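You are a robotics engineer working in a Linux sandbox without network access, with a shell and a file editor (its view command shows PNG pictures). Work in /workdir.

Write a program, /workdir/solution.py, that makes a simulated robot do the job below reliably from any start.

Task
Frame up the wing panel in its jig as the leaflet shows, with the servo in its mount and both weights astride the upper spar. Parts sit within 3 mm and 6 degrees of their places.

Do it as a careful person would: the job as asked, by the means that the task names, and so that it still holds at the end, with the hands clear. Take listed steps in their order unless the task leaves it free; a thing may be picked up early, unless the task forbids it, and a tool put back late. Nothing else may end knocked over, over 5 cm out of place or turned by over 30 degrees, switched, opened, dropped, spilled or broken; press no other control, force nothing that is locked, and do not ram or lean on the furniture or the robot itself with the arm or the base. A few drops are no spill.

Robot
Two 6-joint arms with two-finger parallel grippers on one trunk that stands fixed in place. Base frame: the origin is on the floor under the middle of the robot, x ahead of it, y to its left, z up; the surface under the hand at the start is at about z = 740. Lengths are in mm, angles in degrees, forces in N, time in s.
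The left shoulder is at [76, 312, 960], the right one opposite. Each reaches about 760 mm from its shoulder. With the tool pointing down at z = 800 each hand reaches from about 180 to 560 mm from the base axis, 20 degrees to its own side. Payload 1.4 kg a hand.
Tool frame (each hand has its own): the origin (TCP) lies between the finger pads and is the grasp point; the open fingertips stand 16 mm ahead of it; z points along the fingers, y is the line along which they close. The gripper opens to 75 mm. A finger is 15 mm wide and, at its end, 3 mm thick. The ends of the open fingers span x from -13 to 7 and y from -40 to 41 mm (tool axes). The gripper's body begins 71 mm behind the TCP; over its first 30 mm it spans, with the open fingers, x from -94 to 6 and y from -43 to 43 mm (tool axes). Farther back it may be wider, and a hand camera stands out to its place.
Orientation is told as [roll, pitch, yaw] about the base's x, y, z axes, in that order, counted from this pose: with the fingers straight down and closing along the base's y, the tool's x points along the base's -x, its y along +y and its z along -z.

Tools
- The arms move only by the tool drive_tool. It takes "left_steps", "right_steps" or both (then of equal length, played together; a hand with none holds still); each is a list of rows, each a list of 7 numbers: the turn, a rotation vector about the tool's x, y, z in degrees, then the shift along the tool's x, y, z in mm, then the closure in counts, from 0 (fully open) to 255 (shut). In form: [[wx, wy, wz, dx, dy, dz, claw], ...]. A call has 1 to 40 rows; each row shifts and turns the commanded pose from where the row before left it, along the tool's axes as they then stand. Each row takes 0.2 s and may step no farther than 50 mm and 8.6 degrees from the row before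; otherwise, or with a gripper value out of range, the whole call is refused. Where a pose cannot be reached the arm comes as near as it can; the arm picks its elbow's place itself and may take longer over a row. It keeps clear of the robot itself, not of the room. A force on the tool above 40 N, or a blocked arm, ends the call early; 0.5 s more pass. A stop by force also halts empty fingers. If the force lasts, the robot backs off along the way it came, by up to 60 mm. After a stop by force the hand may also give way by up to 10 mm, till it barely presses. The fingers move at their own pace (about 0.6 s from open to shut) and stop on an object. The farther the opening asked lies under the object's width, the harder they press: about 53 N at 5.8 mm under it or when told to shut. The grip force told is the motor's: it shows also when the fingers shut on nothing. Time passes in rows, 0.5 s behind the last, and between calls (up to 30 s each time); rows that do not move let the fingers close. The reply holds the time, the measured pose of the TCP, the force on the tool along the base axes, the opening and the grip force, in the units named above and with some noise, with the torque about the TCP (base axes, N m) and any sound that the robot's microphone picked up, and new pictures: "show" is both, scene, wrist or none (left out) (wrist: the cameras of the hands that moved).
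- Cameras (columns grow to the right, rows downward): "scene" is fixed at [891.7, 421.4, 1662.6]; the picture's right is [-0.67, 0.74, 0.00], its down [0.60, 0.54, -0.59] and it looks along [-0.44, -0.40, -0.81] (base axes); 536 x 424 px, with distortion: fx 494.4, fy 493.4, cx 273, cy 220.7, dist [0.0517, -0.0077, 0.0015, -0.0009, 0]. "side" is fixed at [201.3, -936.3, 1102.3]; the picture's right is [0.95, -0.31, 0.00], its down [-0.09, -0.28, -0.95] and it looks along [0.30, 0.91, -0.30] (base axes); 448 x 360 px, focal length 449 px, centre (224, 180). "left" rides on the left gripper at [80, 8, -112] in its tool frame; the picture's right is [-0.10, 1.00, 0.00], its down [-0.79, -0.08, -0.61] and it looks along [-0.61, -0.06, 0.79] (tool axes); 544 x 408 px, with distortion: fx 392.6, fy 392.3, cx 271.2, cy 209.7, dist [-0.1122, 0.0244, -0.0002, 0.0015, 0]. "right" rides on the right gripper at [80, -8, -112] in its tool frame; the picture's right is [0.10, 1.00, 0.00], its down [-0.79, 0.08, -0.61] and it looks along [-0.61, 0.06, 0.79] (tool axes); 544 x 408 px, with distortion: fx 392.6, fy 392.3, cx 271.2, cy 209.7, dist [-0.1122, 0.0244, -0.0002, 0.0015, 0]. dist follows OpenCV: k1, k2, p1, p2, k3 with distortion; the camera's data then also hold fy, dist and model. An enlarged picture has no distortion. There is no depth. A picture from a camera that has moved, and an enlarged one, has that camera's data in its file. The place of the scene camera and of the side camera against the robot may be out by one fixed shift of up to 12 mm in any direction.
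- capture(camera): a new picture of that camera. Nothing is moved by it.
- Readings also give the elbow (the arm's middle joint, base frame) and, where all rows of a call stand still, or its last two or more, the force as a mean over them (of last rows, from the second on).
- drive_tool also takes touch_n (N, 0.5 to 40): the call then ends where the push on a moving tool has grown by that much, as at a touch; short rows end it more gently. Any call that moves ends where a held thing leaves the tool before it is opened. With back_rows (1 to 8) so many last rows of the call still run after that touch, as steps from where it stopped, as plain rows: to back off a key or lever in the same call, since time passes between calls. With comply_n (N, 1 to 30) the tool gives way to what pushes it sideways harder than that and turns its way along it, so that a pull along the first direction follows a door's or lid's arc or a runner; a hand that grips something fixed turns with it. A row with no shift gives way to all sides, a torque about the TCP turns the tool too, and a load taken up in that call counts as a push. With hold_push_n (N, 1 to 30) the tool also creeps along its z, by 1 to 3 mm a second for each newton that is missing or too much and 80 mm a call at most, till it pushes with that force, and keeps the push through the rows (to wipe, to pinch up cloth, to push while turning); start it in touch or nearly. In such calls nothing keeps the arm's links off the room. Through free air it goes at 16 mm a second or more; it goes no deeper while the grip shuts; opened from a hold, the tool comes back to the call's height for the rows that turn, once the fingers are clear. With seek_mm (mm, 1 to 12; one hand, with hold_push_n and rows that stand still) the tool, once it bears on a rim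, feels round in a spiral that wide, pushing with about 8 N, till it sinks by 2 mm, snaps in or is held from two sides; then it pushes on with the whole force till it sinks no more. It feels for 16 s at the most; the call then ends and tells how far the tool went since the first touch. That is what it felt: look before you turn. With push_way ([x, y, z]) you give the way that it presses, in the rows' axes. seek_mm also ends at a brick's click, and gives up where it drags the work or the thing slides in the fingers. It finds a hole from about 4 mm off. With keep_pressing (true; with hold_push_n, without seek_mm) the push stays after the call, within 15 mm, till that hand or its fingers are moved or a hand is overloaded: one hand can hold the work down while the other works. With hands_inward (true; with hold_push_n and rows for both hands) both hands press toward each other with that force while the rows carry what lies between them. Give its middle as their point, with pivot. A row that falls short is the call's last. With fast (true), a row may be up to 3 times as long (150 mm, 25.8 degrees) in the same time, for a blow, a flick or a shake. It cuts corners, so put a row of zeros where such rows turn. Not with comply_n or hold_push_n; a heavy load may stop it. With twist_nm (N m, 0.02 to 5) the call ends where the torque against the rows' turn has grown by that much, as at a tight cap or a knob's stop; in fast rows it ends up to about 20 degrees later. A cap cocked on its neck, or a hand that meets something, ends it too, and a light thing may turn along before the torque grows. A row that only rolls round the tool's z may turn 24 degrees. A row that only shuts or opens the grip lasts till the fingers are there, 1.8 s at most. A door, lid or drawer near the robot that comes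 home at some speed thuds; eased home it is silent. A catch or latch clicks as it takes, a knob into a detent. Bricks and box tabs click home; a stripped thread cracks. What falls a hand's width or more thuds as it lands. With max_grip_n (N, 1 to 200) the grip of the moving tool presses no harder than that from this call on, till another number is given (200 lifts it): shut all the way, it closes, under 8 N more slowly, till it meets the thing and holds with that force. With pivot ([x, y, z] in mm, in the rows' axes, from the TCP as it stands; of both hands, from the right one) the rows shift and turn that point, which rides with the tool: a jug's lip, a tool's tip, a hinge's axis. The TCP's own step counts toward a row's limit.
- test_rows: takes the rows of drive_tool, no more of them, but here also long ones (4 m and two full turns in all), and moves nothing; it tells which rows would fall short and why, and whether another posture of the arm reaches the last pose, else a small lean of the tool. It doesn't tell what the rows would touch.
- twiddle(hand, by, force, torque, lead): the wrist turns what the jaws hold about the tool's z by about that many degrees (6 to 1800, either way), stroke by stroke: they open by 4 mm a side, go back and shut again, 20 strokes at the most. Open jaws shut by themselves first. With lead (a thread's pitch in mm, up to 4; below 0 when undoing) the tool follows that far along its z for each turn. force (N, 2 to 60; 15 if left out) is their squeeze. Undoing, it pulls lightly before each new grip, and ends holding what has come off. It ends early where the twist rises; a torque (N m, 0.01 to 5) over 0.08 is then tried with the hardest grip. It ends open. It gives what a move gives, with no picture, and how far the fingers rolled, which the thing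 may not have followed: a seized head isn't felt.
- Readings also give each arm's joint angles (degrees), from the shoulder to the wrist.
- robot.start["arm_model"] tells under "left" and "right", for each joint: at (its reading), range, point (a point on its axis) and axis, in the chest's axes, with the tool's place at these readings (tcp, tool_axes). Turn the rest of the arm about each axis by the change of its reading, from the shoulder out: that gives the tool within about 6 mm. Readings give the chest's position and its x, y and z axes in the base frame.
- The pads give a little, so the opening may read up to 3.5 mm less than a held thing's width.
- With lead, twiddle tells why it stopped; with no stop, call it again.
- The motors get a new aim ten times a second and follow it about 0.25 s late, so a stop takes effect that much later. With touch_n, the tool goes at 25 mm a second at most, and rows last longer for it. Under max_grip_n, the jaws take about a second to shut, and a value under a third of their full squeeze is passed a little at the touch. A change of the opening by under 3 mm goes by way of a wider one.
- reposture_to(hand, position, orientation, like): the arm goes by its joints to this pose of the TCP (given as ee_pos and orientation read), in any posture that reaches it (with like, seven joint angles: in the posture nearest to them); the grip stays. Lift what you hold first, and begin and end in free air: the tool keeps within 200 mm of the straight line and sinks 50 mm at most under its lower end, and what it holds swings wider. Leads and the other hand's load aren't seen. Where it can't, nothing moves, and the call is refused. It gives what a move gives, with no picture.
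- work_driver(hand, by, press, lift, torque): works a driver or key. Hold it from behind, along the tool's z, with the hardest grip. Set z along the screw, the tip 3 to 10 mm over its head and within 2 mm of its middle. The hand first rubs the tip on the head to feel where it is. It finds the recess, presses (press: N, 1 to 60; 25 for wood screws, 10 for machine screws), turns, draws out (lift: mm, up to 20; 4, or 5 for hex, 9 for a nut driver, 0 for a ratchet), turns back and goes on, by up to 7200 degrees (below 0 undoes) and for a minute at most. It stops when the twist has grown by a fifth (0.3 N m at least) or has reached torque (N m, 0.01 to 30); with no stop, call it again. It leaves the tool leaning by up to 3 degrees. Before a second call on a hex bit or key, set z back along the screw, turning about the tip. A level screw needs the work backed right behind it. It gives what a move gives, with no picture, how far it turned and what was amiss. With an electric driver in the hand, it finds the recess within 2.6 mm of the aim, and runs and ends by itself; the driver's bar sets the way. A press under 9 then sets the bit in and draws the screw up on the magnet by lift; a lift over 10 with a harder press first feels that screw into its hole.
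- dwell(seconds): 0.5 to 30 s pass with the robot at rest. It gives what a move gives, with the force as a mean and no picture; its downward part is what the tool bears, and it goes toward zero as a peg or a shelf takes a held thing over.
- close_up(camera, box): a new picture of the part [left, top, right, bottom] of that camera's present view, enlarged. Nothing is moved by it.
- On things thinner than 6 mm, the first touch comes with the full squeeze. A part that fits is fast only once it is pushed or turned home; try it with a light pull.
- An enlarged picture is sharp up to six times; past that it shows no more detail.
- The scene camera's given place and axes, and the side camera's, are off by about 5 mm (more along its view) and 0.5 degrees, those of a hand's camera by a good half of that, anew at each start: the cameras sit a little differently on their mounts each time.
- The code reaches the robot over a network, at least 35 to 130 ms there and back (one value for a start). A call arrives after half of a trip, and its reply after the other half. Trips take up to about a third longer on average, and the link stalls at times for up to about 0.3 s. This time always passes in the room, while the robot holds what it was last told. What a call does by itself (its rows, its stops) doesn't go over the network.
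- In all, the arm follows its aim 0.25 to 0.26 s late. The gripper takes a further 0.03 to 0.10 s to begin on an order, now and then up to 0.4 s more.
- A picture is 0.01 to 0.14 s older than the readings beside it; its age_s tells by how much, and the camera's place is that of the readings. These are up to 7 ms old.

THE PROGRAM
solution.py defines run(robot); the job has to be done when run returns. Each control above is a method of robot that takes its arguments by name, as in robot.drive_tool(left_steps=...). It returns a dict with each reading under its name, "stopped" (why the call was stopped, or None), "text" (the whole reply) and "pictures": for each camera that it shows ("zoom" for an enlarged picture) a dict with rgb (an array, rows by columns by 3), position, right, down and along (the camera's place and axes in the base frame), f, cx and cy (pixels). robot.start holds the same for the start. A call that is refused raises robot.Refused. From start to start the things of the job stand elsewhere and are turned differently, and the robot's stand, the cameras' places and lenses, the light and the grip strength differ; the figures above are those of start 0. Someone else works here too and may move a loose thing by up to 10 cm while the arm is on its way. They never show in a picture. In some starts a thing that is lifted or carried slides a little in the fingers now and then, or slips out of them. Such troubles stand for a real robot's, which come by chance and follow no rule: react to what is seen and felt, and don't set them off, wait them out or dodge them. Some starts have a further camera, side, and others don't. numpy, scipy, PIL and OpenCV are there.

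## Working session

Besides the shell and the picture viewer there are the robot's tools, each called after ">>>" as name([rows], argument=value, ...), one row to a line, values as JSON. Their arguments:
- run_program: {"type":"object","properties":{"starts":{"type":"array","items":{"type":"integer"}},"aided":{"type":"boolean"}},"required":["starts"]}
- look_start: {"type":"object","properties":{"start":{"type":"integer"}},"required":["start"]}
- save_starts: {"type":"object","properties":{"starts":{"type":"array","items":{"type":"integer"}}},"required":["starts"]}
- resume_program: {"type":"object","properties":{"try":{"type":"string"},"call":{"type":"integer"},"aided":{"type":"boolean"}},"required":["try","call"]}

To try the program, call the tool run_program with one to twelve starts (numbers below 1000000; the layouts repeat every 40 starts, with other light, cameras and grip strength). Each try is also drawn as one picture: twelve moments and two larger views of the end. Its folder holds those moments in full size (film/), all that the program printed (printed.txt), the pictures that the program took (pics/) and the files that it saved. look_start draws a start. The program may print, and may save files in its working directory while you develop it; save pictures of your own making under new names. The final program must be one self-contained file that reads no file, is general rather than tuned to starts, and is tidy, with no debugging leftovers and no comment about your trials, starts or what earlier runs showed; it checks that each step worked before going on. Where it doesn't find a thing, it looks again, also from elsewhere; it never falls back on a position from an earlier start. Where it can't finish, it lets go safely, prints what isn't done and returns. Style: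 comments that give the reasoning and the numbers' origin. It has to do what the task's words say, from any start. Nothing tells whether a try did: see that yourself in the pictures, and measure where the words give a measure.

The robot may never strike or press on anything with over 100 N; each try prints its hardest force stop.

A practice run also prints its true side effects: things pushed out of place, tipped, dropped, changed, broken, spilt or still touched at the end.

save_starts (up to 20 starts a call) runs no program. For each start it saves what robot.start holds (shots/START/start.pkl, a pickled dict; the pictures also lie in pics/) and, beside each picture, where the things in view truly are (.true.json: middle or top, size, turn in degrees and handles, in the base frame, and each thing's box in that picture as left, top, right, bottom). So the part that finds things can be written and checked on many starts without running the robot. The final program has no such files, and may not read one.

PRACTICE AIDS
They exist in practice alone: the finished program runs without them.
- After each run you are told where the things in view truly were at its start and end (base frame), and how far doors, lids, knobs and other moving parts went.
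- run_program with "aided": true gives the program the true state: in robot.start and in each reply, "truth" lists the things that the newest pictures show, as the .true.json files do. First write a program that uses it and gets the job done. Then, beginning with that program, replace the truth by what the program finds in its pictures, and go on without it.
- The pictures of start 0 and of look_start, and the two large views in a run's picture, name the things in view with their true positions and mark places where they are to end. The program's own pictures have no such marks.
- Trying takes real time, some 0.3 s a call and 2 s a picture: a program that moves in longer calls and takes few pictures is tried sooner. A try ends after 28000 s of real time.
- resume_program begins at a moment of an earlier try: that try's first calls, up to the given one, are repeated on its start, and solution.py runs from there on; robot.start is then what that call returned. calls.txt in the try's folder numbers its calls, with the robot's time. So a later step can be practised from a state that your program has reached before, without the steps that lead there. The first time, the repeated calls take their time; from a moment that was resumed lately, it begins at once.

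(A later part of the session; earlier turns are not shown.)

```bash
cd /workdir; cat src/50_arm.py; 
```

```text
# ======================================================================================
# Moving.  Friction acts joint by joint, so the arms are steered in joint space.
# ======================================================================================

SAFE_Z = 60.                             # 15 mm over the tallest thing in the finished panel


class Trouble(Exception):
    """A step did not go as planned."""


class Missing(Trouble):
    """A step cannot be done, so trying again is no use."""


class Arm:
    """One arm.  Poses given to it are true poses of the tool in the jig's frame."""

    LAG = np.array([.12, .5, .25, .25, .2, .12])   # degrees by which friction makes a joint trail its aim
    STIFFNESS = np.array([80., 80., 80., 10., 10., 10.]) * DEG      # N m a degree, from pressing on the bench

    def __init__(self, robot, side, calibration):
        start = robot.start
        self.robot, self.side, self.calibration = robot, side, calibration
        self.sign = 1 if side == 'left' else -1      # of y on this arm's side
        self.chain = Chain(start['arm_model'][side], np.array([0., 0., start['chest position'][2]]).round())
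        self.q = np.array(start[side + '_joint angles'])[JOINTS]
        self.aim = self.note(start)        # the commanded pose, from which the next row steps
        self.aimed = self.q.copy()
        self.leads = np.array([-self.LAG, self.LAG])      # of the aim over each joint, falling and rising
        self.lens = start['pictures'][side]
        self.mount = inv(self.aim) @ View(self.lens).told
        self.claw, self.load, self.move, self.parked = 0, None, None, False

    def note(self, reply):
        read = at(*reply[self.side + '_ee_pos'], *reply[self.side + '_orientation']) @ pose(TOOL_DOWN)
        q = self.chain.solve(read, np.array(reply[self.side + '_joint angles'])[JOINTS])[0]
        self.calibration.drift(self.side, abs(q - self.q).max())
        self.q, self.opening = q, reply[self.side + '_gripper_width']
        return read

    def tool(self, q=None):
        q = self.calibration.true_joints(self.side, self.chain, self.q if q is None else q)
        return inv(self.calibration.jig) @ self.chain.pose(q)

    def camera_mount(self):
        return self.mount @ from_twist(self.calibration.part(self.side, Calibration.MOUNT))

    def joints_for(self, T, near=None):
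        """The readings at which the tool truly has this pose, or None if it is out of reach."""
        q, miss = self.chain.solve(self.calibration.jig @ T, near)
        if miss > .2:
            return None
        reading = q
        for _ in range(2):
            reading = reading + q - self.calibration.true_joints(self.side, self.chain, reading)
        return reading

    def ease(self, T):
        """Degrees to spare at this pose; below zero if it is out of reach, or by the wall or the parked arm."""
        place = apply(self.calibration.jig, T[:3, 3])
        barred = (np.linalg.norm(place - self.chain.points[1]) > 740 or apply(T, BODY_POINTS)[:, 1].max() > TABLE_Y[1] - 15
                  or T[1, 3] * self.sign < -250)
        q = None if barred else self.joints_for(T)
        return -9. if q is None else self.chain.ease(q)

    def headroom(self, T, floor=SAFE_Z, load=None):
        """By how much the hand and its load pass over the floor, the robot's chest and the leaflet."""
        points = apply(T, HAND_OUTLINE if load is None else np.vstack([HAND_OUTLINE, load]))
        in_base = apply(self.calibration.jig, points)
        over_chest = np.where(in_base[:, 0] < CHEST_FRONT + 12, in_base[:, 2] - CHEST_TOP - 15, 1e3)
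        over_leaflet = np.where(abs(points[:, 1]) < 250, points[:, 2] - TABLE_Z - 2.4 * (points[:, 0] - 185), 1e3)
        return min(points[:, 2].min() - floor, over_chest.min(), over_leaflet.min())

    def raised(self, T):
        """The pose, lifted as far as it needs for travelling with the present load."""
        load = None if self.load is None else apply(self.load.T, self.load.kind.outline)
        return shifted(T, UP * max(0, -self.headroom(T, load=load)))

    def play(self, aims, claw=None, **options):
        """Drives through joint aims, one row each; claw: one count, or one for each aim."""
        self.parked, rows = False, []
        for q, self.claw in zip(aims, np.broadcast_to(self.claw if claw is None else claw, len(aims))):
            T = self.chain.pose(q)
            distance, angle = gap(self.aim, T)
            for left in range(int(max(distance / 48, angle / 8)) + 1, 0, -1):      # a row's limits
                step = to_twist(inv(self.aim) @ T) / left
                turn_by, shift = (step[:3] / DEG).round(2), step[3:].round(1)      # the robot takes no finer steps
                self.aim = self.aim @ pose(turn(turn_by * DEG), shift)
                rows.append([*turn_by.tolist(), *shift.tolist(), int(self.claw)])
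        self.aimed = np.array(aims[-1])
        for first in range(0, len(rows), 40):
            reply = self.robot.drive_tool(**{self.side + '_steps': rows[first:first + 40]}, **options)
            read = self.note(reply)
            if reply['stopped'] or first + 40 >= len(rows) and gap(read, self.aim)[0] > 35:
                # The rest was not played: the command now stands about where the tool is.
                self.aim, self.aimed = read, self.q.copy()
                raise Trouble(f'the {self.side} arm stopped short: {reply["stopped"]}')

    def strain(self, q, force):
        """Degrees by which the aims must lie beyond the joints to bear the load and push with a force (N).

        The wrist is far softer than the arm, so merely aiming deeper would also push sideways.
        """
        T, J = self.chain.jacobian(q)
        force = force + UP * 9.81 * (self.load.kind.kg if self.load else 0)
        return force @ T[:3, :3] @ (J[3:] - cross_matrix(FINGERTIP[:3, 3]) @ J[:3]) / DEG / 1e3 / self.STIFFNESS

    def follow(self, path, claw=None, free=True, forces=None):
        """Plays a path with each joint's aim led by its friction lag; in free air it learns these leads."""
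        aims, where, turned = [], self.q.copy(), self.q.copy()
        lead, sense = np.clip(self.aimed - self.q - self.strain(self.q, 0), *self.leads), np.zeros(6)
        for q, force in zip(path, np.zeros(len(path)) if forces is None else forces):
            moves = abs(q - where) > .05
            turned = np.where(moves & (np.sign(q - where) != sense), where, turned)
            sense, where = np.where(moves, np.sign(q - where), sense), np.where(moves, q, where)
            lead = np.choose(sense.astype(int) + 1, (self.leads[0], lead, self.leads[1]))
            aims.append(where + lead + self.strain(q, force))
        self.play(aims, claw)
        if free:                           # a stop scatters by 0.15 degrees, so each one counts for a fifth
            miss = np.clip(where - self.q, -.5, .5) * (abs(where - turned) > .3)
            self.leads += miss * np.where(np.array([[-1], [1]]) == sense, .2, .07)
            self.leads.sort(0)

    def line(self, start, T, pace):
        """Joints from the start joints along a straight line to a pose; pace: mm a row."""
        A, path = self.tool(start), [start]
        twist, rows = to_twist(inv(A) @ T), int(gap(A, T)[0] / pace) + 1
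        for share in np.arange(1, rows + 1) / rows:
            path.append(self.joints_for(A @ from_twist(twist * share), path[-1]))
            if path[-1] is None:
                raise Trouble(f'the {self.side} arm cannot reach {T[:3, 3].round()}')
        return path[1:]

    def crossing(self, start, goal, pace):
        """Joints for the way between two raised postures.

        The tool turns as the joints do, which keeps them in range.  Its point goes in a straight
        line, under an arch where the hand or its load needs one.
        """
        A, B = self.tool(start), self.tool(goal)
        distance, angle = gap(A, B)
        rows = int(np.ceil(max(distance / pace, max(angle, abs(goal - start).max()) / 5) * 1.5 + .5))
        shares = .5 - .5 * np.cos(np.pi * np.arange(1, rows) / rows)
        joints = [start + (goal - start) * share for share in shares]
        poses = [pose(self.tool(q)[:3, :3], A[:3, 3] + (B - A)[:3, 3] * share) for q, share in zip(joints, shares)]
        lifts = [self.raised(T)[2, 3] - T[2, 3] for T in poses]
        arch = [max(lift - 15 * abs(i - k) for k, lift in enumerate(lifts)) for i in range(len(lifts))]
        on_line = [self.joints_for(shifted(T, UP * lift), q) for T, lift, q in zip(poses, arch, joints)]
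        return [q if found is None else found for q, found in zip(joints, on_line)] + [goal]

    def travel(self, T, opening=None):
        """Straight up, across, and straight down to the pose."""
        top = self.joints_for(self.raised(T))
        if top is None:
            raise Trouble(f'the {self.side} arm cannot reach {T[:3, 3].round()}')
        here = self.tool()
        lift = self.raised(here)[2, 3] - here[2, 3]
        path = self.line(self.q, shifted(here, min(lift, 12) * UP), 3)      # gently out of a clip or from between parts
        path += self.line(path[-1], self.raised(here), 12) if lift > 12 else []
        clear = len(path)                  # the fingers change their opening only from here on
        path += self.crossing(path[-1], top, 40 if self.load is None else 30)
        path += self.line(top, shifted(T, 4 * UP), 10) if self.raised(T)[2, 3] > T[2, 3] + 4 else []
        path += self.line(path[-1], T, 2.1)
        self.follow(path, [self.claw] * clear + [self.claw_for(opening)] * (len(path) - clear))

    def slide(self, T, pace=3., opening=None, free=True):
        """A short, straight and slow move."""
        self.follow(self.line(self.q, T, pace), self.claw_for(opening), free)

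    def back_off(self):
        self.follow(self.route([shifted(self.tool(), 15 * UP), shifted(self.tool(), 30 * UP)], 4))

    def route(self, poses, pace):
        """Joints along straight lines through poses."""
        path = [self.q]
        for T in poses:
            path += self.line(path[-1], T, pace)
        return path[1:]

    def claw_for(self, opening):
        """The gripper's counts for an opening, as measured; None keeps it as it is."""
        if opening is None:
            return self.claw
        return int(round(np.interp(opening, (0, 12.3, 28, 51.1, 75), (255, 215, 160, 80, 0))))

    def rest(self, claw, **options):
        """Moves the fingers only.  With each aim in the middle of its friction band, the hand does not creep."""
        self.play([self.q + self.leads.mean(0)] * 3, claw, **options)

    def grip(self):
        """25 N holds a weight ten times over and spares the balsa."""
        try:
            self.rest(255, max_grip_n=25)
        except Trouble:                    # the first touch on a thin part is hard, and may stop the fingers
            self.rest(255, max_grip_n=25)

    def release(self, opening):
        self.load = None
        self.rest(self.claw_for(opening))
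        if self.opening > opening + 2:     # the fingers swing wide at first, and may have shut on a clip
            self.rest(self.claw_for(self.opening + 6))

    def park(self):
        """Out of the other arm's way, with the camera looking between the open fingers at the jig from the side."""
        if not self.parked:
            self.travel(at(-150, 400 * self.sign, 170, 0, -40, -43 * self.sign) @ pose(TOOL_DOWN),
                        75 if self.load is None else None)
            self.parked = True
```

```bash
cd /workdir; cat src/60_cell.py; 
```

```text
# ======================================================================================
# The work cell: what lies where, and looking at it with the hands' cameras.
# ======================================================================================

class Thing:
    """A part.  Its pose T is in the jig's frame, in the tool's while a hand holds it, and None while it is lost."""

    def __init__(self, kind, T=None):
        self.kind, self.T = kind, T
        self.holder, self.placed, self.last_seen, self.hints = None, False, None, []

    def where(self):
        return self.T if self.holder is None else self.holder.tool() @ self.T

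    def middle(self):
        return apply(self.where(), self.kind.middle)

    def square(self):
        """The pads square a held part up and centre it; it can only slide and turn between them."""
        nominal = self.holder.move.grasp.tool @ FINGERTIP
        slid = to_twist(inv(nominal) @ inv(self.T) @ FINGERTIP) * (0, 1, 0, 1, 0, 1)
        self.T = FINGERTIP @ inv(nominal @ from_twist(slid))

    def lose(self, *hints):
        """Forgets the pose; hints are poses in which the part may well be found."""
        self.last_seen, self.hints = self.middle(), list(hints)
        if self.holder is not None:
            self.holder.load = None
        self.T, self.holder, self.placed = None, None, False


class Shot:
    """A hand camera's picture, with the camera's pose in the jig's frame and that pose's covariance."""

    def __init__(self, arm, zoom=1., toward=(0., 0.)):
        height, width = arm.lens['rgb'].shape[:2]
        half = np.array([width, height]) / 2 / zoom
        middle = np.clip(np.array(toward) * arm.lens['f'] + (arm.lens['cx'], arm.lens['cy']),
                         half, (width, height) - half)
        frame = np.r_[middle - half, middle + half].round().astype(int).tolist()
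        self.arm, self.view = arm, View(arm.robot.close_up(camera=arm.side, box=frame)['pictures']['zoom'])
        arm.q = arm.chain.solve(self.view.told @ inv(arm.mount), arm.q)[0]
        self.refresh()

    def refresh(self):
        calibration = self.arm.calibration
        self.T, self.H = calibration.camera(self.arm.side, self.arm.chain, self.arm.mount, self.arm.q)
        self.cov = self.H @ calibration.cov @ self.H.T

    def pixels(self, points):
        return self.view.project(apply(inv(self.T), points))

    def ground(self, pixels, z):
        """Where the rays through pixels meet the level z."""
        rays = self.view.rays(pixels) @ self.T[:3, :3].T
        return self.T[:3, 3] + rays * (z - self.T[2, 3]) / np.minimum(rays[..., 2:], -.05)


class Relief:
    """The height of solids round a point, as drawn from far above at two pixels a millimetre."""

    def __init__(self, things, middle):
        far = 1e5
        view = View(dict(rgb=np.zeros((720, 720, 3)), f=2 * far, cx=360, cy=360, position=(*middle[:2], far),
                         right=(1, 0, 0), down=(0, -1, 0), along=(0, 0, -1)))
        nearness = Drawing(view, [(solid, inv(view.told) @ T) for solid, T in things], -UP).nearness
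        self.middle = np.array(middle[:2])
        self.grown = {0: np.maximum(far - 1 / np.maximum(nearness, .5 / far), TABLE_Z).astype(np.float32)}

    def under(self, points, margin=0.):
        """The greatest height within the margin round each point; with a negative margin, the least."""
        if margin not in self.grown:
            size = int(4 * abs(margin)) + 1
            self.grown[margin] = (cv2.dilate if margin > 0 else cv2.erode)(self.grown[0], np.ones((size, size)))
        cells = np.clip((points[..., :2] - self.middle) * (2, -2) + 360.5, 0, 719).astype(int)
        return self.grown[margin][cells[..., 1], cells[..., 0]]

    def clearance(self, points, margin=0.):
        return (points[..., 2] - self.under(points, margin)).min(-1)

    def slides(self, points, ray):
        """The shifts along a downward ray that lay points on the relief, shortest first.

        There are two where it is unsure whether the points meet a step or pass it.
        """
        shifts = np.arange(-80, 80, .25)[:, None] * ray / np.linalg.norm(ray)
        on, past = (np.argmax(np.r_[self.clearance(points + shifts[:-1, None], margin) <= 0, True]) for margin in (-1, -6))
        return sorted(shifts[[on, past] if past > on + 24 else [on]], key=np.linalg.norm)


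def floored(information, degrees, mm):
    """Information that claims no more than this accuracy."""
    return np.linalg.solve(np.eye(6) + information @ spread(degrees, mm), information)


def likelier(plain, other):
    """Of two sightings the plainer one, unless the other explains clearly more."""
    return other if other.merit() > plain.merit() + 8 + .05 * plain.count else plain


class Cell:
    def __init__(self, robot):
        self.calibration = Calibration()
        self.arms = self.left, self.right = [Arm(robot, side, self.calibration) for side in ('left', 'right')]
        self.things = []

    def other(self, arm):
        return self.left if arm is self.right else self.right

    def take_turn(self, arm):
        """The arms work one at a time, and the idle one looks on."""
        if not self.other(arm).parked:
            self.other(arm).park()
            self.look(self.other(arm), 1.8, (0, 0, 0))      # its close-ups need a good first guess
        return arm

    def lying(self, without=None):
        return [(t.kind.solid, t.T) for t in self.things if t.T is not None and not t.holder and t is not without]

    def relief(self, middle, without=None):
        return Relief([(JIG, np.eye(4)), (MAT, np.eye(4))] + self.lying(without), middle)

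    def backdrop(self, shot, without=None, camera=None):
        """All that is known to be about, but for one thing or the jig, as the camera sees it."""
        into = inv(shot.T if camera is None else camera)
        bench = [(MAT, np.eye(4)), (CHEST, inv(self.calibration.jig))] + [(JIG, np.eye(4))] * (without is not JIG)
        things = [(solid, into @ T) for solid, T in bench + self.lying(without)]
        for arm in self.arms:
            tool = inv(shot.T) @ arm.tool()
            things += [(fingers_solid(arm.opening), tool), (WRIST, tool)]
            if arm.load is not None and arm.load is not without:
                things.append((arm.load.kind.solid, tool @ arm.load.T))
        return Drawing(shot.view, things, into[:3, 2])

    def learn_from_jig(self, shot):
        """Corrects the calibration by what the picture shows of the jig; False if it shows too little."""
        seen, view = inv(shot.T), shot.view
        cov = carried(shot.T, shot.cov) + spread(.03, .15)
        best = Sighting(seen, cov)
        if np.trace(shot.cov[3:, 3:]) < 12 ** 2:
            best = track(self.backdrop(shot, JIG), JIG, seen, 2 * cov)
        if not best.good(.6, 60):          # too far out for the edges: begin with the blue clips
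            red, blue, light = view.hues()
            spots = np.array([patch.mean(0) for patch in blobs((blue - red > .55) & (light > 25), 6)])
            if len(spots) >= 6:
                for T in match_spots(view, spots, CLIPS, seen, 1.5 * cov + carried(shot.T, spread(1, 2))):
                    other = track(self.backdrop(shot, JIG, inv(T)), JIG, T, spread(.7, 1.5))
                    best = max(best, other, key=Sighting.merit) if best.count else other
        if not best.good(.6, 60):
            return False
        information = floored(best.information, .03, .1)
        back = adjoint(inv(best.T))
        self.calibration.update(shot.H, to_twist(seen @ inv(best.T)), back.T @ information @ back)
        shot.refresh()
        return True

    def learn_from_fingers(self, arm):
        """Finds the open fingers in the hand's own camera, which tells how that camera sits on the hand."""
        shot, seen = Shot(arm, 2., (0, .08)), inv(arm.camera_mount())
        backdrop = Drawing(shot.view, [(WRIST, seen)], shot.T[2, :3])
        best = track(backdrop, fingers_solid(arm.opening, 'black'), seen, spread(.5, 2.5))
        if best.good(.6, 80):
            H, back = np.zeros_like(shot.H), adjoint(inv(best.T))
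            H[:, self.calibration.first[arm.side] + Calibration.MOUNT] = np.eye(6)
            self.calibration.update(H, to_twist(seen @ inv(best.T)), back.T @ floored(best.information, 1, .2) @ back)
        return best.good(.6, 80)

    def look(self, arm, zoom=1., toward=None):
        """A picture, enlarged toward a point of the jig's frame if one is given."""
        if toward is not None:
            toward = apply(inv(arm.tool() @ arm.camera_mount()), toward)
        shot = Shot(arm, zoom, (0., 0.) if toward is None else toward[:2] / toward[2])
        shot.sees_jig = self.learn_from_jig(shot)
        return shot

    def vantage(self, point, distance, yaws, lean=-10):
        """An arm, and a pose from which its camera has the point above the fingers; earlier yaws are preferred."""
        options = [(abs(pitch - lean) / 20 + rank / 2 + arm.parked, arm, yaw, pitch) for arm in self.arms
                   for rank, yaw in enumerate(yaws) for pitch in range(-40, 41, 10)]
        for _, arm, yaw, pitch in sorted(options, key=lambda option: option[0]):
            spot = apply(arm.mount, distance * np.array([0, -.26, .965]))
            T = at(*point, yaw=yaw) @ at(pitch=pitch) @ pose(TOOL_DOWN) @ at(*-spot)
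            eye, target = apply(self.calibration.jig, [(T @ arm.mount)[:3, 3], point])
            past_chest = np.interp(CHEST_TOP, (target[2], eye[2]), (target[0], eye[0])) > CHEST_FRONT + 25
            if past_chest and arm.headroom(T) > -10 and arm.ease(T) > 4:
                return arm, T
        raise Trouble(f'no hand can look at {np.round(point)}')

    def look_at(self, point, distance, zoom=1., yaws=(0, 30, -30, 60, -60, 90, -90), lean=-10):
        arm, T = self.vantage(point, distance, yaws, lean)
        self.take_turn(arm).travel(T, 0)
        return self.look(arm, zoom, point)

    def look_over(self, thing, again=False):
        """A close look at a lying part, from a side that shows its length; again: from another side."""
        if isinstance(thing.kind, Strip):
            across = (heading(thing.T) + 90) % 180 - 90
            return self.look_at(thing.middle(), 275, 1, across + np.array([0, 15, -15, 180]), -25 if again else -10)
        side = 1 if (thing.middle()[1] > 0) != again else -1
        return self.look_at(thing.middle(), 230, 1.4, side * np.array([35, 20, -35, 50, -20]))

    def sight(self, shot, backdrop, kind, T, cov):
        """Tracks a part expected at T in the jig's frame, allowing for the camera's own uncertainty."""
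        seen = inv(shot.T) @ T
        sighting = track(backdrop, kind.solid, seen, cov + carried(inv(seen), shot.cov))
        sighting.T = shot.T @ sighting.T
        return sighting

    def rests(self, shot, thing, T):
        """A picture tells a small part's distance poorly, so it is slid along the line of sight until it rests."""
        middle = apply(T, thing.kind.middle)
        slides = self.relief(middle, thing).slides(apply(T, thing.kind.surface), middle - shot.T[:3, 3])
        return [shifted(T, slide) for slide in slides]

    def locate(self, shot, thing, share=.5):
        """Updates a lying part's pose; False if it isn't seen about where it was."""
        kind, backdrop = thing.kind, self.backdrop(shot, thing)
        sighting = self.sight(shot, backdrop, kind, thing.T, kind.LYING)
        # A rib seen edge-on tells little of its height, so it is taken to stand as it did if that fits.
        if isinstance(kind, Block) or not sighting.good(share):
            sighting = likelier(sighting, self.sight(shot, backdrop, kind, thing.T, kind.ASKEW))
        if sighting.good(share):
            thing.T = sighting.T
            if isinstance(kind, Block) and shot.sees_jig:
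                rested = self.rests(shot, thing, thing.T)[0]
                thing.T = rested if gap(rested, thing.T)[0] < 5 else thing.T
        return sighting.good(share)

    def locate_at(self, shot, thing, place):
        """Likewise for a part that should be in a place, but may have stayed on its guides."""
        kind, backdrop = thing.kind, self.backdrop(shot, thing)
        sighting = likelier(self.sight(shot, backdrop, kind, place.T, kind.SEATED),
                            self.sight(shot, backdrop, kind, thing.T, kind.ASKEW))
        if sighting.good(.6, 40):
            thing.T = sighting.T
        return sighting.good(.6, 40)

    def look_on(self, arm, thing):
        """The idle hand's picture of a part, enlarged as far as leaves a margin round it."""
        onlooker = self.other(arm)
        eye, middle = (onlooker.tool() @ onlooker.camera_mount())[:3, 3], thing.middle()
        sideways = np.cross(UP, middle - eye) / np.linalg.norm((middle - eye)[:2])
        width = np.ptp(apply(thing.where(), thing.kind.corners) @ sideways)
        return self.look(onlooker, np.clip(1.38 * np.linalg.norm(middle - eye) / max(width + 110, 190), 1.5, 5), middle)

    def sight_load(self, shot, thing, covs, told):
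        """Fits the held part; covs and told (what to keep of the correction) are twists about the fingertips."""
        T, tips = thing.where(), thing.holder.tool() @ FINGERTIP
        backdrop = self.backdrop(shot, thing)
        sighting = reduce(likelier, [track(backdrop, thing.kind.solid, inv(shot.T) @ T, carried(inv(T) @ tips, cov))
                                     for cov in covs])
        if sighting.good(.5, 15):
            slip = to_twist(inv(tips) @ shot.T @ sighting.T @ inv(T) @ tips) * told
            thing.T = FINGERTIP @ from_twist(slip) @ inv(FINGERTIP) @ thing.T
        return sighting.good(.5, 15)

    def watch_load(self, arm, from_side=True):
        """Updates the pose of the hand and of the part in it.

        The hand's own camera looks along the pads, so it tells how the part lies across them.
        How the part has slid between them shows only from the side.
        """
        thing, across = arm.load, np.array([1, 0, 1, 0, 1, 0])
        thing.square()
        skew = spread([thing.kind.SKEW, 2, thing.kind.SKEW], [1.5, .5, 1.5])
        seen = self.sight_load(self.look(arm), thing, [skew], across)
        if from_side:
            slides = [spread([.1, degrees, .1], [mm, .15, mm]) for degrees, mm in ((1.5, 1.2), (8, 5))]
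            seen |= self.sight_load(self.look_on(arm, thing), thing, slides, 1 - across)
            if not seen:
                raise Trouble(f'the {thing.kind.name} is not seen in the fingers')

    def find_jig(self):
        """Both hands look at the jig from a few sides, which gives its place and the errors of their joints."""
        calibration = self.calibration
        self.left.park()
        for x, y in (340, -110), (380, -20), (300, -200), (420, -150), (280, 30):
            self.right.travel(inv(calibration.jig) @ at(x, y, 960) @ pose(TOOL_DOWN), 36)
            if self.look(self.right).sees_jig:
                break
        else:
            raise Trouble('the jig was not found')
        for arm, looks in ((self.right, ((-60, -30, 80, 0), (-30, -50, 80, 70), (-90, -90, 130, -20))),
                           (self.left, ((-100, 150, 120, -15), (-70, 150, 90, -70), (-90, 120, 80, 10)))):
            seen, knows_fingers = 0, False
            for x, y, z, yaw in looks:
                if seen < 2 or not knows_fingers:
                    self.take_turn(arm).travel(at(x, y, z, 0, -15, yaw) @ pose(TOOL_DOWN), 36)
                    knows_fingers = knows_fingers or self.learn_from_fingers(arm)
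                    seen += self.look(arm).sees_jig
            if not seen or not knows_fingers:
                raise Trouble(f'the {arm.side} camera could not be matched to the jig and the fingers')
```

```bash
cd /workdir; cat src/65_finding.py; 
```

```text
# ======================================================================================
# Finding parts: first in the racks, else by colour anywhere on the bench.
# ======================================================================================

NEAR_STRIP = [(-165, y, MAT_Z) for y in (110, 330, -110, -330)] + [(-20, 500, MAT_Z)]      # where small parts tend to lie
ELSEWHERE = [(-30, y, MAT_Z) for y in (-530, -690, -310, 0, 310)] + [(110, y, MAT_Z) for y in (-520, -200, 200, 480)]


def hue_masks(view):
    """Which pixels pass each colour test; the limits lie midway between the paints' measured hues."""
    red, blue, light = view.hues()
    around = cv2.medianBlur(np.clip(light, 0, 255).astype(np.uint8), 2 * int(view.f / 9) + 1)
    glaring = (view.smooth.max(2) > 238) & (light > 1.03 * around)
    masks = dict(red=(red > .5) & (blue > -.3), brass=(blue < -.6) & (red < .45),
                 wood=red - blue > np.where(glaring, .02, .2))
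    shadowed = grown(masks['red'] | masks['brass'], 4)
    masks['dark'] = (light < .55 * np.maximum(around, np.median(light))) & (abs(red) < .2) & (abs(blue) < .25) & ~shadowed
    return masks


def bare(backdrop, hue):
    """The pixels in which nothing known could have this hue."""
    grounds = ('unknown', 'mat') + ('plate', 'blue') * (hue != 'dark') + ('balsa', 'spruce') * (hue in ('dark', 'red'))
    return ~grown(~np.isin(backdrop.paint, [PAINT[paint] for paint in grounds]), 2)


def footprint(points):
    """The convex outline of points on a level, anticlockwise."""
    return cv2.convexHull(points[:, :2].astype(np.float32))[:, 0].astype(float)


def encloses(outline, points):
    outward = (np.roll(outline, -1, 0) - outline)[:, ::-1] * (1, -1)
    return (points[:, :2] @ outward.T <= (outline * outward).sum(1)).all(1)


def long_axis(points):
    """The level direction in which points spread most."""
    return np.r_[np.linalg.svd(points[:, :2] - points[:, :2].mean(0), full_matrices=False)[2][0], 0]


class Finder(Cell):
    def __init__(self, robot):
        super().__init__(robot)
        self.leads = []                    # (hue, point, area) of patches that have not been looked into

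    def patches(self, shot, hue, backdrop):
        """(points on the level just over the mat, area in mm2) of each patch of a hue that nothing known explains."""
        coloured, gaps = hue_masks(shot.view)[hue], int(shot.view.f / 150)
        new = grown(~grown(~(coloured & bare(backdrop, hue)), 1), 1)      # without specks and fringes
        joined = new = ~grown(~grown(new, gaps), gaps)
        for _ in range(int(shot.view.f / 30)):     # a part that lies on others stands out only between them
            joined = grown(joined, 1) & (coloured | new)
        found = []
        for pixels in blobs(joined, 30):
            pixels = pixels[encloses(footprint(pixels[new[tuple(pixels.T[::-1])]]), pixels)]
            points = shot.ground(pixels, MAT_Z + 7)
            area = (apply(inv(shot.T), points)[:, 2] ** 3).sum() / shot.view.f ** 2 / (shot.T[2, 3] - MAT_Z - 7)
            if 50 < area < 20000:
                x, y, _ = points.mean(0)
                if TABLE_X[0] < x < TABLE_X[1] and TABLE_Y[0] < y < TABLE_Y[1]:
                    found.append((points[::len(points) // 300 + 1], area))
        return found

    def guesses(self, shot, kind, points, area):
        """Poses, best first, in which the part's outline would cover a patch."""
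        centre, axis = points.mean(0), long_axis(points)
        ring = np.array([(np.cos(a), np.sin(a), 0) for a in np.arange(12) * 30 * DEG])
        heights = self.relief(centre).under(centre + 16 * ring)
        tilts = [np.eye(3)]
        if np.ptp(heights) > 6 and isinstance(kind, Block):      # it may lean on an edge, such as the mat's
            downhill = -(heights - heights.mean()) @ ring
            tilts += [turn(np.cross(UP, downhill) / max(np.linalg.norm(downhill), 1e-9) * a * DEG) for a in (15, 30)]
        slope = np.degrees(np.arctan2(axis[1], axis[0]))
        yaws = range(0, 360, 15) if isinstance(kind, Block) else slope + np.arange(0, 360, 180) + 90 * isinstance(kind, Strip)
        spots, scored = kind.solid.corners - kind.middle, []
        for rest, lean, yaw in product(kind.RESTS, tilts, yaws[:len(yaws) // (1 + kind.reversible)]):
            R = lean @ (at(yaw=yaw) @ rest)[:3, :3]
            middle = shot.ground(shot.pixels(centre), np.median(heights) - (spots @ R[2]).min())
            outline = footprint(shot.ground(shot.pixels(middle + spots @ R.T), centre[2]))
            size = cv2.contourArea(outline.astype(np.float32))
            along, reach = points @ axis, outline @ axis[:2]
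            # A patch may be cut short or joined to another, so the part may lie at either end of it.
            ends = along.min() - reach.min(), along.max() - reach.max()
            for shift in (np.mean(ends), *(ends if abs(ends[0] - ends[1]) > 12 else ())):
                inside = encloses(outline, points - shift * axis).mean() * area
                scored.append((inside / (area + size - inside), pose(R, middle + shift * axis) @ at(*-kind.middle)))
        distinct = []
        for _, T in sorted(scored, key=lambda item: -item[0]):
            if all(gap(T, other)[0] > 8 or gap(T, other)[1] > 20 for other in distinct):
                distinct.append(T)
            if len(distinct) == kind.GUESSES:
                break
        return distinct

    def sloped(self, shot, thing, T):
        """A long part with one end let down as far as it will go."""
        middle, points = apply(T, thing.kind.middle), apply(T, thing.kind.surface)
        relief, across = self.relief(middle), np.cross(UP, long_axis(points))
        T = max((swung(T, middle, across * slope * DEG) for slope in np.arange(-12, 12.1, .5)),
                key=lambda P: relief.clearance(apply(P, thing.kind.surface), -1))
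        return self.rests(shot, thing, T)[0]

    @staticmethod
    def fills(shot, backdrop, kind, T):
        """Any pair of edges may fit a strip, so an unexplained colour must lie between them and end there."""
        drawing = Drawing(shot.view, [(kind.solid, inv(shot.T) @ T)], backdrop.up, backdrop)
        coloured, ground, light = hue_masks(shot.view)[kind.hue], bare(backdrop, kind.hue), shot.view.smooth.mean(2)
        inside = drawing.face >= drawing.first
        around = grown(inside, 7) & ~grown(inside, 3) & ground
        if ((inside & ground & coloured).sum() <= max(.3 * (inside & ground).sum(), .12 * inside.sum())
                or (around & coloured).sum() >= .3 * around.sum()):
            return False
        # A wooden floor beyond the bench has the hue of balsa, but lies in the shade.
        expected = np.exp(drawing.looks[drawing.face[inside], 1].mean()) * np.percentile(light[around], 75)
        return np.median(light[inside]) > .45 * expected

    def identify(self, shot, thing, near):
        """Fits the part to the patch nearest to a point.

        Gives its pose and by what share it explains more edges than any other way round, or None and 0.
        """
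        kind, backdrop = thing.kind, self.backdrop(shot)
        patches = [patch for patch in self.patches(shot, kind.hue, backdrop) if patch[1] > 150]
        if not patches:
            return None, 0.
        points, area = min(patches, key=lambda patch: np.linalg.norm(patch[0] - near, axis=1).min() - patch[1] / 50)
        cov, sightings = carried(at(*kind.middle), kind.GUESSED), []
        for T in [T for guess in self.guesses(shot, kind, points, area) for T in self.rests(shot, thing, guess)]:
            T = T if isinstance(kind, Block) else self.sloped(shot, thing, T)
            sighting = self.sight(shot, backdrop, kind, T, cov)
            if sighting.good(.4):
                sighting = self.sight(shot, backdrop, kind, self.rests(shot, thing, sighting.T)[0], cov / 9)
                sightings += [sighting] * bool(self.fills(shot, backdrop, kind, sighting.T))
        best = max(sightings, key=lambda sighting: sighting.merit(2), default=None)
        if best is None or not best.good(.6, 60):
            return None, 0.
        turned = [other.merit(2) for other in sightings
                  if min(gap(best.T @ at(yaw=yaw), other.T)[1] for yaw in (0, 180 * kind.reversible)) > 45]
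        return self.rests(shot, thing, best.T)[0], (best.merit(2) - max(turned, default=-best.count)) / best.count

    def inspect(self, thing, lead):
        """Looks closely at a patch, from further sides while it is unsure which way round the part lies."""
        _, point, _, slope = lead
        best, margin = None, 0.
        for side in range(3):
            if isinstance(thing.kind, Strip):      # the strip is to run across the picture
                yaws = slope % 180 - 90 + np.array([0, 180, -180, 20, -20] if side != 1 else [180, -180, 30, -30])
                shot = self.look_at(point, 300, 1, yaws, (-10, -10, -35)[side])
            else:
                yaws = (0, 30, -30, 60, -60, 90, -90) if side == 0 else np.array([75, 100, 50, -75, -100]) * (-1) ** side
                shot = self.look_at(point, 220, 2.2 if isinstance(thing.kind, Block) else 1.3, yaws)
            T, clearness = self.identify(shot, thing, point)
            if T is not None and clearness >= min(margin, .2):
                best, margin, aimed, point = T, clearness, point, apply(T, thing.kind.middle)
                if margin > .2 and np.linalg.norm((point - aimed)[:2]) < 40:
                    break
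            if best is None and side == 1:
                break
        thing.T = best
        return best is not None

    def survey(self, point):
        """Notes the unexplained patches round a point."""
        shot = self.look_at(point, 380, lean=0)
        backdrop = self.backdrop(shot)
        for hue in {thing.kind.hue for thing in self.things if thing.T is None}:
            for points, area in self.patches(shot, hue, backdrop):
                x, y, _ = long_axis(points)
                self.leads.append((hue, points.mean(0), area, np.degrees(np.arctan2(y, x))))

    def follow_leads(self, thing, least):
        """Looks into the patches of the part's hue that have at least this share of its size, largest first."""
        kind = thing.kind
        sides = np.sort(kind.size)
        fitting = [lead for lead in self.leads if lead[0] == kind.hue
                   and least * sides[0] * sides[2] < lead[2] < 5 * sides[1] * sides[2]]
        for lead in sorted(fitting, key=lambda lead: -lead[2]):
            if any(lead is other for other in self.leads):
                try:
                    found = self.inspect(thing, lead)
                except Trouble:
                    found = False
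                merged = found and lead[2] > 2.3 * sides[1] * sides[2]      # two weights side by side
                self.leads = [other for other in self.leads if merged or other[0] != kind.hue
                              or np.linalg.norm(other[1] - lead[1]) > 25]
                if found:
                    return True
        return False

    def find(self, thing):
        """Searches the bench, beginning where the part was last seen."""
        while thing.hints:
            thing.T, seen = thing.hints.pop(), False
            try:
                seen = self.locate(self.look_over(thing), thing, .6)
            finally:
                thing.T = thing.T if seen else None
            if seen:
                return
        spots = NEAR_STRIP + ELSEWHERE if isinstance(thing.kind, Block) else ELSEWHERE + NEAR_STRIP
        if thing.last_seen is not None:
            x, y, _ = thing.last_seen
            spots = [(x + ahead, y, MAT_Z) for ahead in (20, -70, 110)] + sorted(spots, key=lambda spot: abs(spot[1] - y))
            self.leads = []
        for spot in [None] + spots:
            try:
                if spot is not None:
                    self.survey(spot)
                if self.follow_leads(thing, .6):
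                    return
            except Trouble as trouble:
                print(trouble)
        if not self.follow_leads(thing, .15):
            raise Missing(f'the {thing.kind.name} was not found')

    def stock_ribs(self):
        """Tells the ribs in their rack apart by their top edges; their sides reflect the neighbours' colours."""
        x = np.r_[-72:-62:3, -49:-33:3, 40:72:4]      # between the notches
        tops, found = np.c_[x, 0 * x, rib_height(x)], {}
        ribs = self.things = [Thing(BALSA_RIB, at(RACK_X, y, MAT_Z)) for y in RACK_SLOTS]
        for yaws in (-25, 0, 25), (25, 45, 0), (-50, -70):
            unsure = [rib for rib in ribs if rib not in found]
            if unsure:
                shot = self.look_at((20, np.mean([rib.T[1, 3] for rib in unsure]), 0), 270, yaws=yaws)
                hues, paint = np.dstack(shot.view.hues()), self.backdrop(shot).paint
                for rib in unsure:
                    column, row = np.clip(shot.pixels(apply(rib.T, tops)).round(), 0, np.array(paint.shape[::-1]) - 1).astype(int).T
                    samples = hues[row, column][paint[row, column] == PAINT['balsa']]
                    if len(samples) >= 10:
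                        red, blue, light = np.median(samples, 0)
                        if red - blue > .2 or light > 1.2 * np.median(hues[paint == PAINT['mat'], 2]):
                            found[rib] = red, blue, light
        self.things = list(found)
        if found:
            # Plywood is warmer than the palest balsa by 0.4 or more; orange is twice as yellow for its red as brown.
            red, blue, light = np.array(list(found.values())).T
            warm, yellow = red - blue > (red - blue).min() + .26, -blue * light / (red - red.min() + .3)
            for i in np.flatnonzero(warm):
                self.things[i].kind = ORANGE_RIB if yellow[i] ** 2 > yellow[warm].min() * yellow[warm].max() else BROWN_RIB

    def stock_strips(self):
        """Tries each kind of strip on each lane of their rack."""
        shot = self.look_at((-120, np.mean(LANES), 0), 270)
        backdrop = self.backdrop(shot)
        for y in LANES:
            T = at(LANE_X, y, LANE_Z, yaw=90)
            tries = [(self.sight(shot, backdrop, kind, T, kind.LYING), kind)
                     for kind in (SPRUCE_SPAR, CARBON_SPAR, LEADING_EDGE, TRAILING_EDGE)]
            sighting, kind = max(tries, key=lambda item: item[0].share * item[0].good())
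            if sighting.good():
                self.things.append(Thing(kind, sighting.T))

    def take_stock(self):
        self.stock_ribs()
        self.stock_strips()
        for kind, count in KIT.items():
            self.things += [Thing(kind) for _ in range(count - sum(thing.kind is kind for thing in self.things))]
```

```bash
cd /workdir; cat src/70_planning.py src/80_handling.py 
```

```text
# ======================================================================================
# Planning: which hand grips where, and where a part is set down in between if it must be.
# ======================================================================================

class Place:
    """A pose for a part.

    rise: how far over it the part is lined up, 3 mm clear of what guides it in.
    tipped: the pose that the part drops into from here, if it is let go on an edge.
    """

    def __init__(self, T, rise, guided=True, tipped=None):
        self.T, self.rise, self.guided, self.tipped = T, rise, guided, tipped

    def ways(self, kind):
        return [self, Place(self.T @ at(yaw=180), self.rise, self.guided)] if kind.reversible else [self]

    def holds(self, thing, aside=2., above=1.6):
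        """Whether the part sits here, with a third of the allowed 3 mm and 6 degrees to spare."""
        kind, T = thing.kind, thing.where()
        for way in self.ways(kind):
            misses = apply(T, kind.corners) - apply(way.T, kind.corners)
            if (np.linalg.norm(misses.mean(0)[:2]) < aside and abs(misses[:, 2].mean()) < above
                    and abs(misses[:, 2]).max() < above + .9 and gap(T, way.T)[1] < 4):
                return True
        return False

    def has_caught(self, thing):
        """Whether a held part is so far between its guides that it will drop home, should the fingers be in the way."""
        return self.holds(thing, 3, np.clip(self.rise - 6, 1.6, 4))


class Station:
    """What it costs each hand to take or leave a part with each grasp at one place."""

    def __init__(self, relief, kind, place):
        self.relief, self.kind, self.place, self.T = relief, kind, place, place.T
        self.rooms, self.eases = {}, {}

    def upright(self, grasp):
        """Whether the tool comes enough from above, and closes about level."""
        _, closing, pointing = self.T[2, :3] @ grasp.tool[:3, :3]
        return pointing < -np.cos(50 * DEG) and abs(closing) < np.sin(38 * DEG)

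    def room(self, grasp):
        """The cost of the fingers' nearness to other things, and by how much they can open."""
        if grasp not in self.rooms:
            tool = self.T @ grasp.tool

            def clear(spare, margin, height=-.1):
                points = FINGER_POINTS + np.sign(FINGER_POINTS) * (0, (grasp.width + spare) / 2, 0)
                return self.relief.clearance(apply(tool, points), margin) > height

            self.rooms[grasp] = np.inf, 0.
            if clear(-.6, 0) and self.relief.clearance(apply(tool, BODY_POINTS), 10) > 3:
                cost = 4 * (not clear(-.6, 0, .9)) + 1.5 * (not clear(0, 1.5, .9)) + 1.5 * (not clear(0, 2.5, 2.9))
                self.rooms[grasp] = cost, next((spare for spare in (16, 12, 8, 5) if clear(spare, 1.5)), 4)
        return self.rooms[grasp]

    def taking(self, grasp):
        cost, spare = self.room(grasp)
        return cost + (16 - spare) / 5 + 6 * (spare < 8)

    def leaving(self, grasp):
        cost, spare = self.room(grasp)
        drop = 0 if self.place.tipped is None else gap(self.T, self.place.tipped)[1]
        return cost + max(10 - spare, 0) / 2 + drop / 10

    def ease(self, arm, grasp):
        """The cost of nearness to the arm's limits, there and at the height of travel."""
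        if (arm, grasp) not in self.eases:
            tool = self.T @ grasp.tool
            ease = arm.ease(tool) if arm.headroom(tool, -np.inf) >= 0 else -9
            if ease > 1:
                ease = min(ease, arm.ease(shifted(tool, UP * (SAFE_Z + 10 - min(self.T[2, 3], 20)))) + 3)
            self.eases[arm, grasp] = 12 / (ease + 1) if ease > 1 else np.inf
        return self.eases[arm, grasp]


class Move:
    """One hand takes a part with one grasp from one station to another."""

    def __init__(self, cost=np.inf, arm=None, grasp=None, start=None, end=None):
        self.cost, self.arm, self.grasp = cost, arm, grasp
        if grasp is not None:
            self.origin, self.place = start.place, end.place
            self.opening = grasp.width + max(start.room(grasp)[1], 8)
            self.parting = grasp.width + max(end.room(grasp)[1], 5)


class Planner(Finder):
    def direct(self, start, ends, limit=np.inf):
        """The cheapest move under a limit from a station to any of some others."""
        best = Move(limit)
        for grasp, end in product(filter(start.upright, start.kind.grasps), ends):
            if grasp.cost < best.cost and end.upright(grasp) and grasp.cost + start.taking(grasp) < best.cost:
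                for arm in self.arms:
                    cost = grasp.cost + start.taking(grasp) + start.ease(arm, grasp)
                    cost += end.leaving(grasp) if cost < best.cost else np.inf
                    cost += end.ease(arm, grasp) if cost < best.cost else np.inf
                    if cost < best.cost:
                        best = Move(cost, arm, grasp, start, end)
        return best

    def toward(self, start, ends, stops):
        """The first move toward any of the ends: direct if that is easy, else by way of a stop."""
        best = self.direct(start, ends)
        cheapest = best.cost
        for stop in stops:
            if cheapest < 12:
                break
            first = self.direct(start, [stop], cheapest - 4)
            if first.grasp is not None:
                onward = self.direct(stop, ends, cheapest - 3 - first.cost)
                if onward.grasp is not None:
                    best, cheapest = first, first.cost + onward.cost + 3
        return best

    def free(self, places, berth, thing):
        others = [other for other in self.things if other.T is not None and other is not thing]
        points = np.vstack([apply(other.T, [*other.kind.outline, other.kind.middle]) for other in others])
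        return [place for place in places if np.linalg.norm((points - place.T[:3, 3])[:, :2], axis=1).min() > berth]

    def on_mat(self, thing, rests, tips=()):
        """Places for a block on the free mat in front of the jig, on each of its rests, and tipped by some angles."""
        kind, own = thing.kind, thing.T[1, 3]
        spots = self.free([Place(at(-150, y, MAT_Z), 0) for y in range(-165, 350, 30)], 55, thing)
        spots = dict.fromkeys(min(spots, key=lambda spot: abs(spot.T[1, 3] - y))
                              for y in (-15, -105, own / 2, own) if spots)

        def standing(spot, yaw, turned):
            turned = turned @ at(*-kind.middle)
            return spot.T @ at(z=-apply(turned, kind.solid.corners)[:, 2].min(), yaw=yaw) @ turned

        places = []
        for spot, yaw, rest in product(spots, (0, 180, 90, -90, 45, -45, 135, -135), rests):
            flat, (long, wide, high) = standing(spot, yaw, rest), abs(rest[:3, :3]) @ kind.size
            places.append(Place(flat, 7, False))
            for tip, (roll, pitch, base) in product(tips, ((1, 0, wide), (0, 1, long))):
                if abs(tip) * DEG < .8 * np.arctan2(base, high):       # so that it falls back, not over
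                    places.append(Place(standing(spot, yaw, at(roll=roll * tip, pitch=pitch * tip) @ rest), 7, False, flat))
        return places

    def stopovers(self, thing):
        """Free places where a part can stand upright between two grasps."""
        kind = thing.kind
        if isinstance(kind, Block):
            return self.on_mat(thing, kind.RESTS[:1])
        if isinstance(kind, Rib):
            slots = [at(0, y, 0) for y in SLOTS[1:-1]] + [at(RACK_X, y, MAT_Z) for y in RACK_SLOTS[:4]]
            ribs = [other.T for other in self.things if isinstance(other.kind, Rib) and other.T is not None]
            return [Place(T, 11) for T in slots if all(gap(T, other)[0] > 20 for other in ribs)]
        lanes = [Place(at(LANE_X, y, LANE_Z, yaw=yaw), 6, False) for y in LANES[1:5] for yaw in (90, -90)]
        # The ribs' crowns are level behind the notch, or across it for a wide strip.
        crowns = [Place(at(SPAR_X + 11 * (kind.size[0] < 20), y, rib_height(SPAR_X), yaw=yaw), 6, False)
                  for y in (0, -38, -76, -114) for yaw in (0, 180)]
        return self.free(lanes, 15, thing) + crowns * all(t.placed for t in self.things if isinstance(t.kind, Rib))

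    def plan(self, thing, place):
        """The next move toward a place; it has no grasp if there is none."""
        kind, reliefs = thing.kind, {}

        def stations(places):
            for place in places:
                spot = tuple(place.T[:2, 3].round(-1))
                reliefs[spot] = reliefs.get(spot) or self.relief(spot, thing)
                yield Station(reliefs[spot], kind, place)

        def stops(places):
            return stations(place for place in places if not place.holds(thing, 10, 5))

        start, = stations([Place(thing.T, 11, isinstance(kind, Rib))])
        best = self.toward(start, list(stations(place.ways(kind))), stops(self.stopovers(thing)))
        if isinstance(kind, Block):
            # Else it is stood up, or at least moved to where it is easier to grip.  One move turns it by
            # 75 degrees at most, so it may be let go tipped and drop the rest of the way.
            lying = max(kind.RESTS, key=lambda rest: rest[2, :3] @ thing.T[2, :3])
            for rests in kind.RESTS[:1], kind.RESTS[1:5] if tilt(lying) > 135 else [], [lying]:
                if best.grasp is None:
                    ends = list(stops(self.on_mat(thing, rests, (17, -17, 34, -34))))
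                    best = self.toward(start, ends, stops(self.on_mat(thing, [lying]) if tilt(lying) > 45 else []))
        return best


# ======================================================================================
# Picking up and putting in.
# ======================================================================================

PRESS = 4.                               # N: gets past the joints' friction and the chamfers, and harms nothing
RUB = 2.5                                # N with which a part bears on a rim while it is slid into the gap


class Handler(Planner):
    def pick(self, thing, move):
        arm, grasp, kind, planned = self.take_turn(move.arm), move.grasp, thing.kind, thing.T
        tips = np.array([apply(FINGERTIP, (x, y * move.opening / 2, 0)) for x in (-7, 7) for y in (-1, 1)])
        rise = apply(thing.T, kind.solid.corners)[:, 2].max() + 10 - apply(thing.T @ grasp.tool, tips)[:, 2].min()
        arm.travel(shifted(thing.T @ grasp.tool, rise * UP), move.opening)
        for _ in range(5):
            if not self.locate(self.look(arm), thing, .35):      # a brown rib's shady side hardly shows
                thing.lose(thing.T)
                raise Trouble(f'the {kind.name} is not where it was')
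            if gap(thing.T, planned)[0] > 15 or gap(thing.T, planned)[1] > 10:
                raise Trouble(f'the {kind.name} has moved')
            tool = thing.T @ grasp.tool
            off = tool[:3, 3] - arm.tool()[:3, 3]
            if abs(off[2]) < 1.5 and np.linalg.norm(off) < 2.5:
                break
            arm.follow(arm.route([shifted(tool, max(-off[2] - 3, 6) * UP), tool], 2.5))
        if self.relief(thing.middle(), thing).clearance(apply(tool, tips)) < 1.6 and not isinstance(kind, Block):
            arm.follow([arm.q] * 3, free=False, forces=[-UP * RUB] * 3)      # a low part is felt for on its ground
        arm.grip()
        if not grasp.fits(arm.opening):
            arm.release(max(move.opening, arm.opening + 6))
            raise Trouble(f'the fingers did not close on the {kind.name}')
        move.origin.T = thing.T
        thing.T, thing.holder, arm.load, arm.move = inv(arm.tool()) @ thing.T, arm, thing, move
        thing.square()

    @staticmethod
    def misses(thing, place):
        """From where the part meets its guides to where it should."""
        return apply(place.T, thing.kind.guided) - apply(thing.where(), thing.kind.guided)

    def line_up(self, arm, place, height):
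        """Comes down to a height over the place, and again from above until the readings say it is in line.

        Friction then holds each joint as it will on the rest of the way down.
        """
        thing = arm.load
        for attempt in range(4):
            over = shifted(place.T @ inv(thing.T), height * UP)
            arm.follow(arm.route([shifted(over, max(arm.tool()[2, 3] - over[2, 3] - 3, 6) * UP), over], 2))
            if attempt == 0:
                self.watch_load(arm, from_side=False)
            if (abs(self.misses(thing, place)[:, :2]) * thing.kind.WEIGHTS).max() < (.9 if place.guided else 1.5):
                return

    @staticmethod
    def press_home(arm, place, path=(), forces=()):
        """Goes on from a path down to the place, presses, and eases off till the part just rests there."""
        thing = arm.load
        path = list(path) + arm.line(path[-1] if path else arm.q, place.T @ inv(thing.T), 1.8)
        first = forces[-1] if forces else 0 * UP
        forces = list(forces) + [first * (0, 0, 1)] * (len(path) - len(forces))
        presses = np.array([.4, .7, 1, 1, 1, .6, .25]) * PRESS + 9.81 * thing.kind.kg
        arm.follow(path + path[-1:] * len(presses), free=False, forces=forces + [-UP * press for press in presses])

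    def nudge(self, arm, place):
        """Slides a part that stands on a rim toward its gap, with a push that grows till friction is overcome."""
        thing = arm.load
        miss = self.misses(thing, place).mean(0)
        way = miss * (*thing.kind.WEIGHTS, 0)
        way /= max(np.linalg.norm(way), .5)
        down = -UP * (RUB + 9.81 * thing.kind.kg)
        level, path, forces = shifted(place.T, -miss[2] * UP), [arm.q], []
        for share, swing in zip(np.linspace(0, 1, 13), [0, 0, 0, 1, 0, -1, 0, 1, 0, -1, 0, 1, 0]):
            path += arm.line(path[-1], level @ at(yaw=swing * share * thing.kind.SWING) @ inv(thing.T), 20)
            forces.append(down + way * RUB * share)
        self.press_home(arm, place, path[1:], forces)

    def is_home(self, arm, place):
        self.watch_load(arm)
        return place.has_caught(arm.load)

    def let_go(self, arm, opening):
        thing = arm.load
        thing.T, thing.holder = thing.where(), None
        arm.release(opening)

    def put(self, arm, place):
        """Puts the held part down; False, with the part still in the fingers, if it will not go in."""
        thing, over_fences = arm.load, FENCE_TOP + 3 - place.T[2, 3]
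        arm.travel(shifted(place.T, max(place.rise + 10, over_fences + 8) * UP) @ inv(thing.T))
        self.watch_load(arm)
        if isinstance(thing.kind, Strip) and over_fences > place.rise + 3 and place.guided:
            self.line_up(arm, place, over_fences)
        for _ in range(4):
            self.line_up(arm, place, place.rise)
            self.press_home(arm, place)
            if not place.guided or self.is_home(arm, place):
                break
            self.nudge(arm, place)
            if self.is_home(arm, place):
                break
        else:
            return False
        self.let_go(arm, arm.move.parting)
        return True

    def give_back(self, arm):
        """Sets the held part down where it was picked up, by the readings alone."""
        thing, origin = arm.load, arm.move.origin.T
        arm.travel(shifted(origin, 11 * UP) @ inv(thing.T))
        self.press_home(arm, arm.move.origin)
        self.let_go(arm, arm.move.opening)
        thing.lose(origin)

    def check(self, arm, thing, place):
        """Looks at where a part has come to lie: from the side with the other hand, else from closer by."""
        if self.locate_at(self.look_on(arm, thing), thing, place) and place.holds(thing):
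            return
        if not any(self.locate_at(self.look_over(thing, again), thing, place) for again in (False, True)):
            thing.lose()
```

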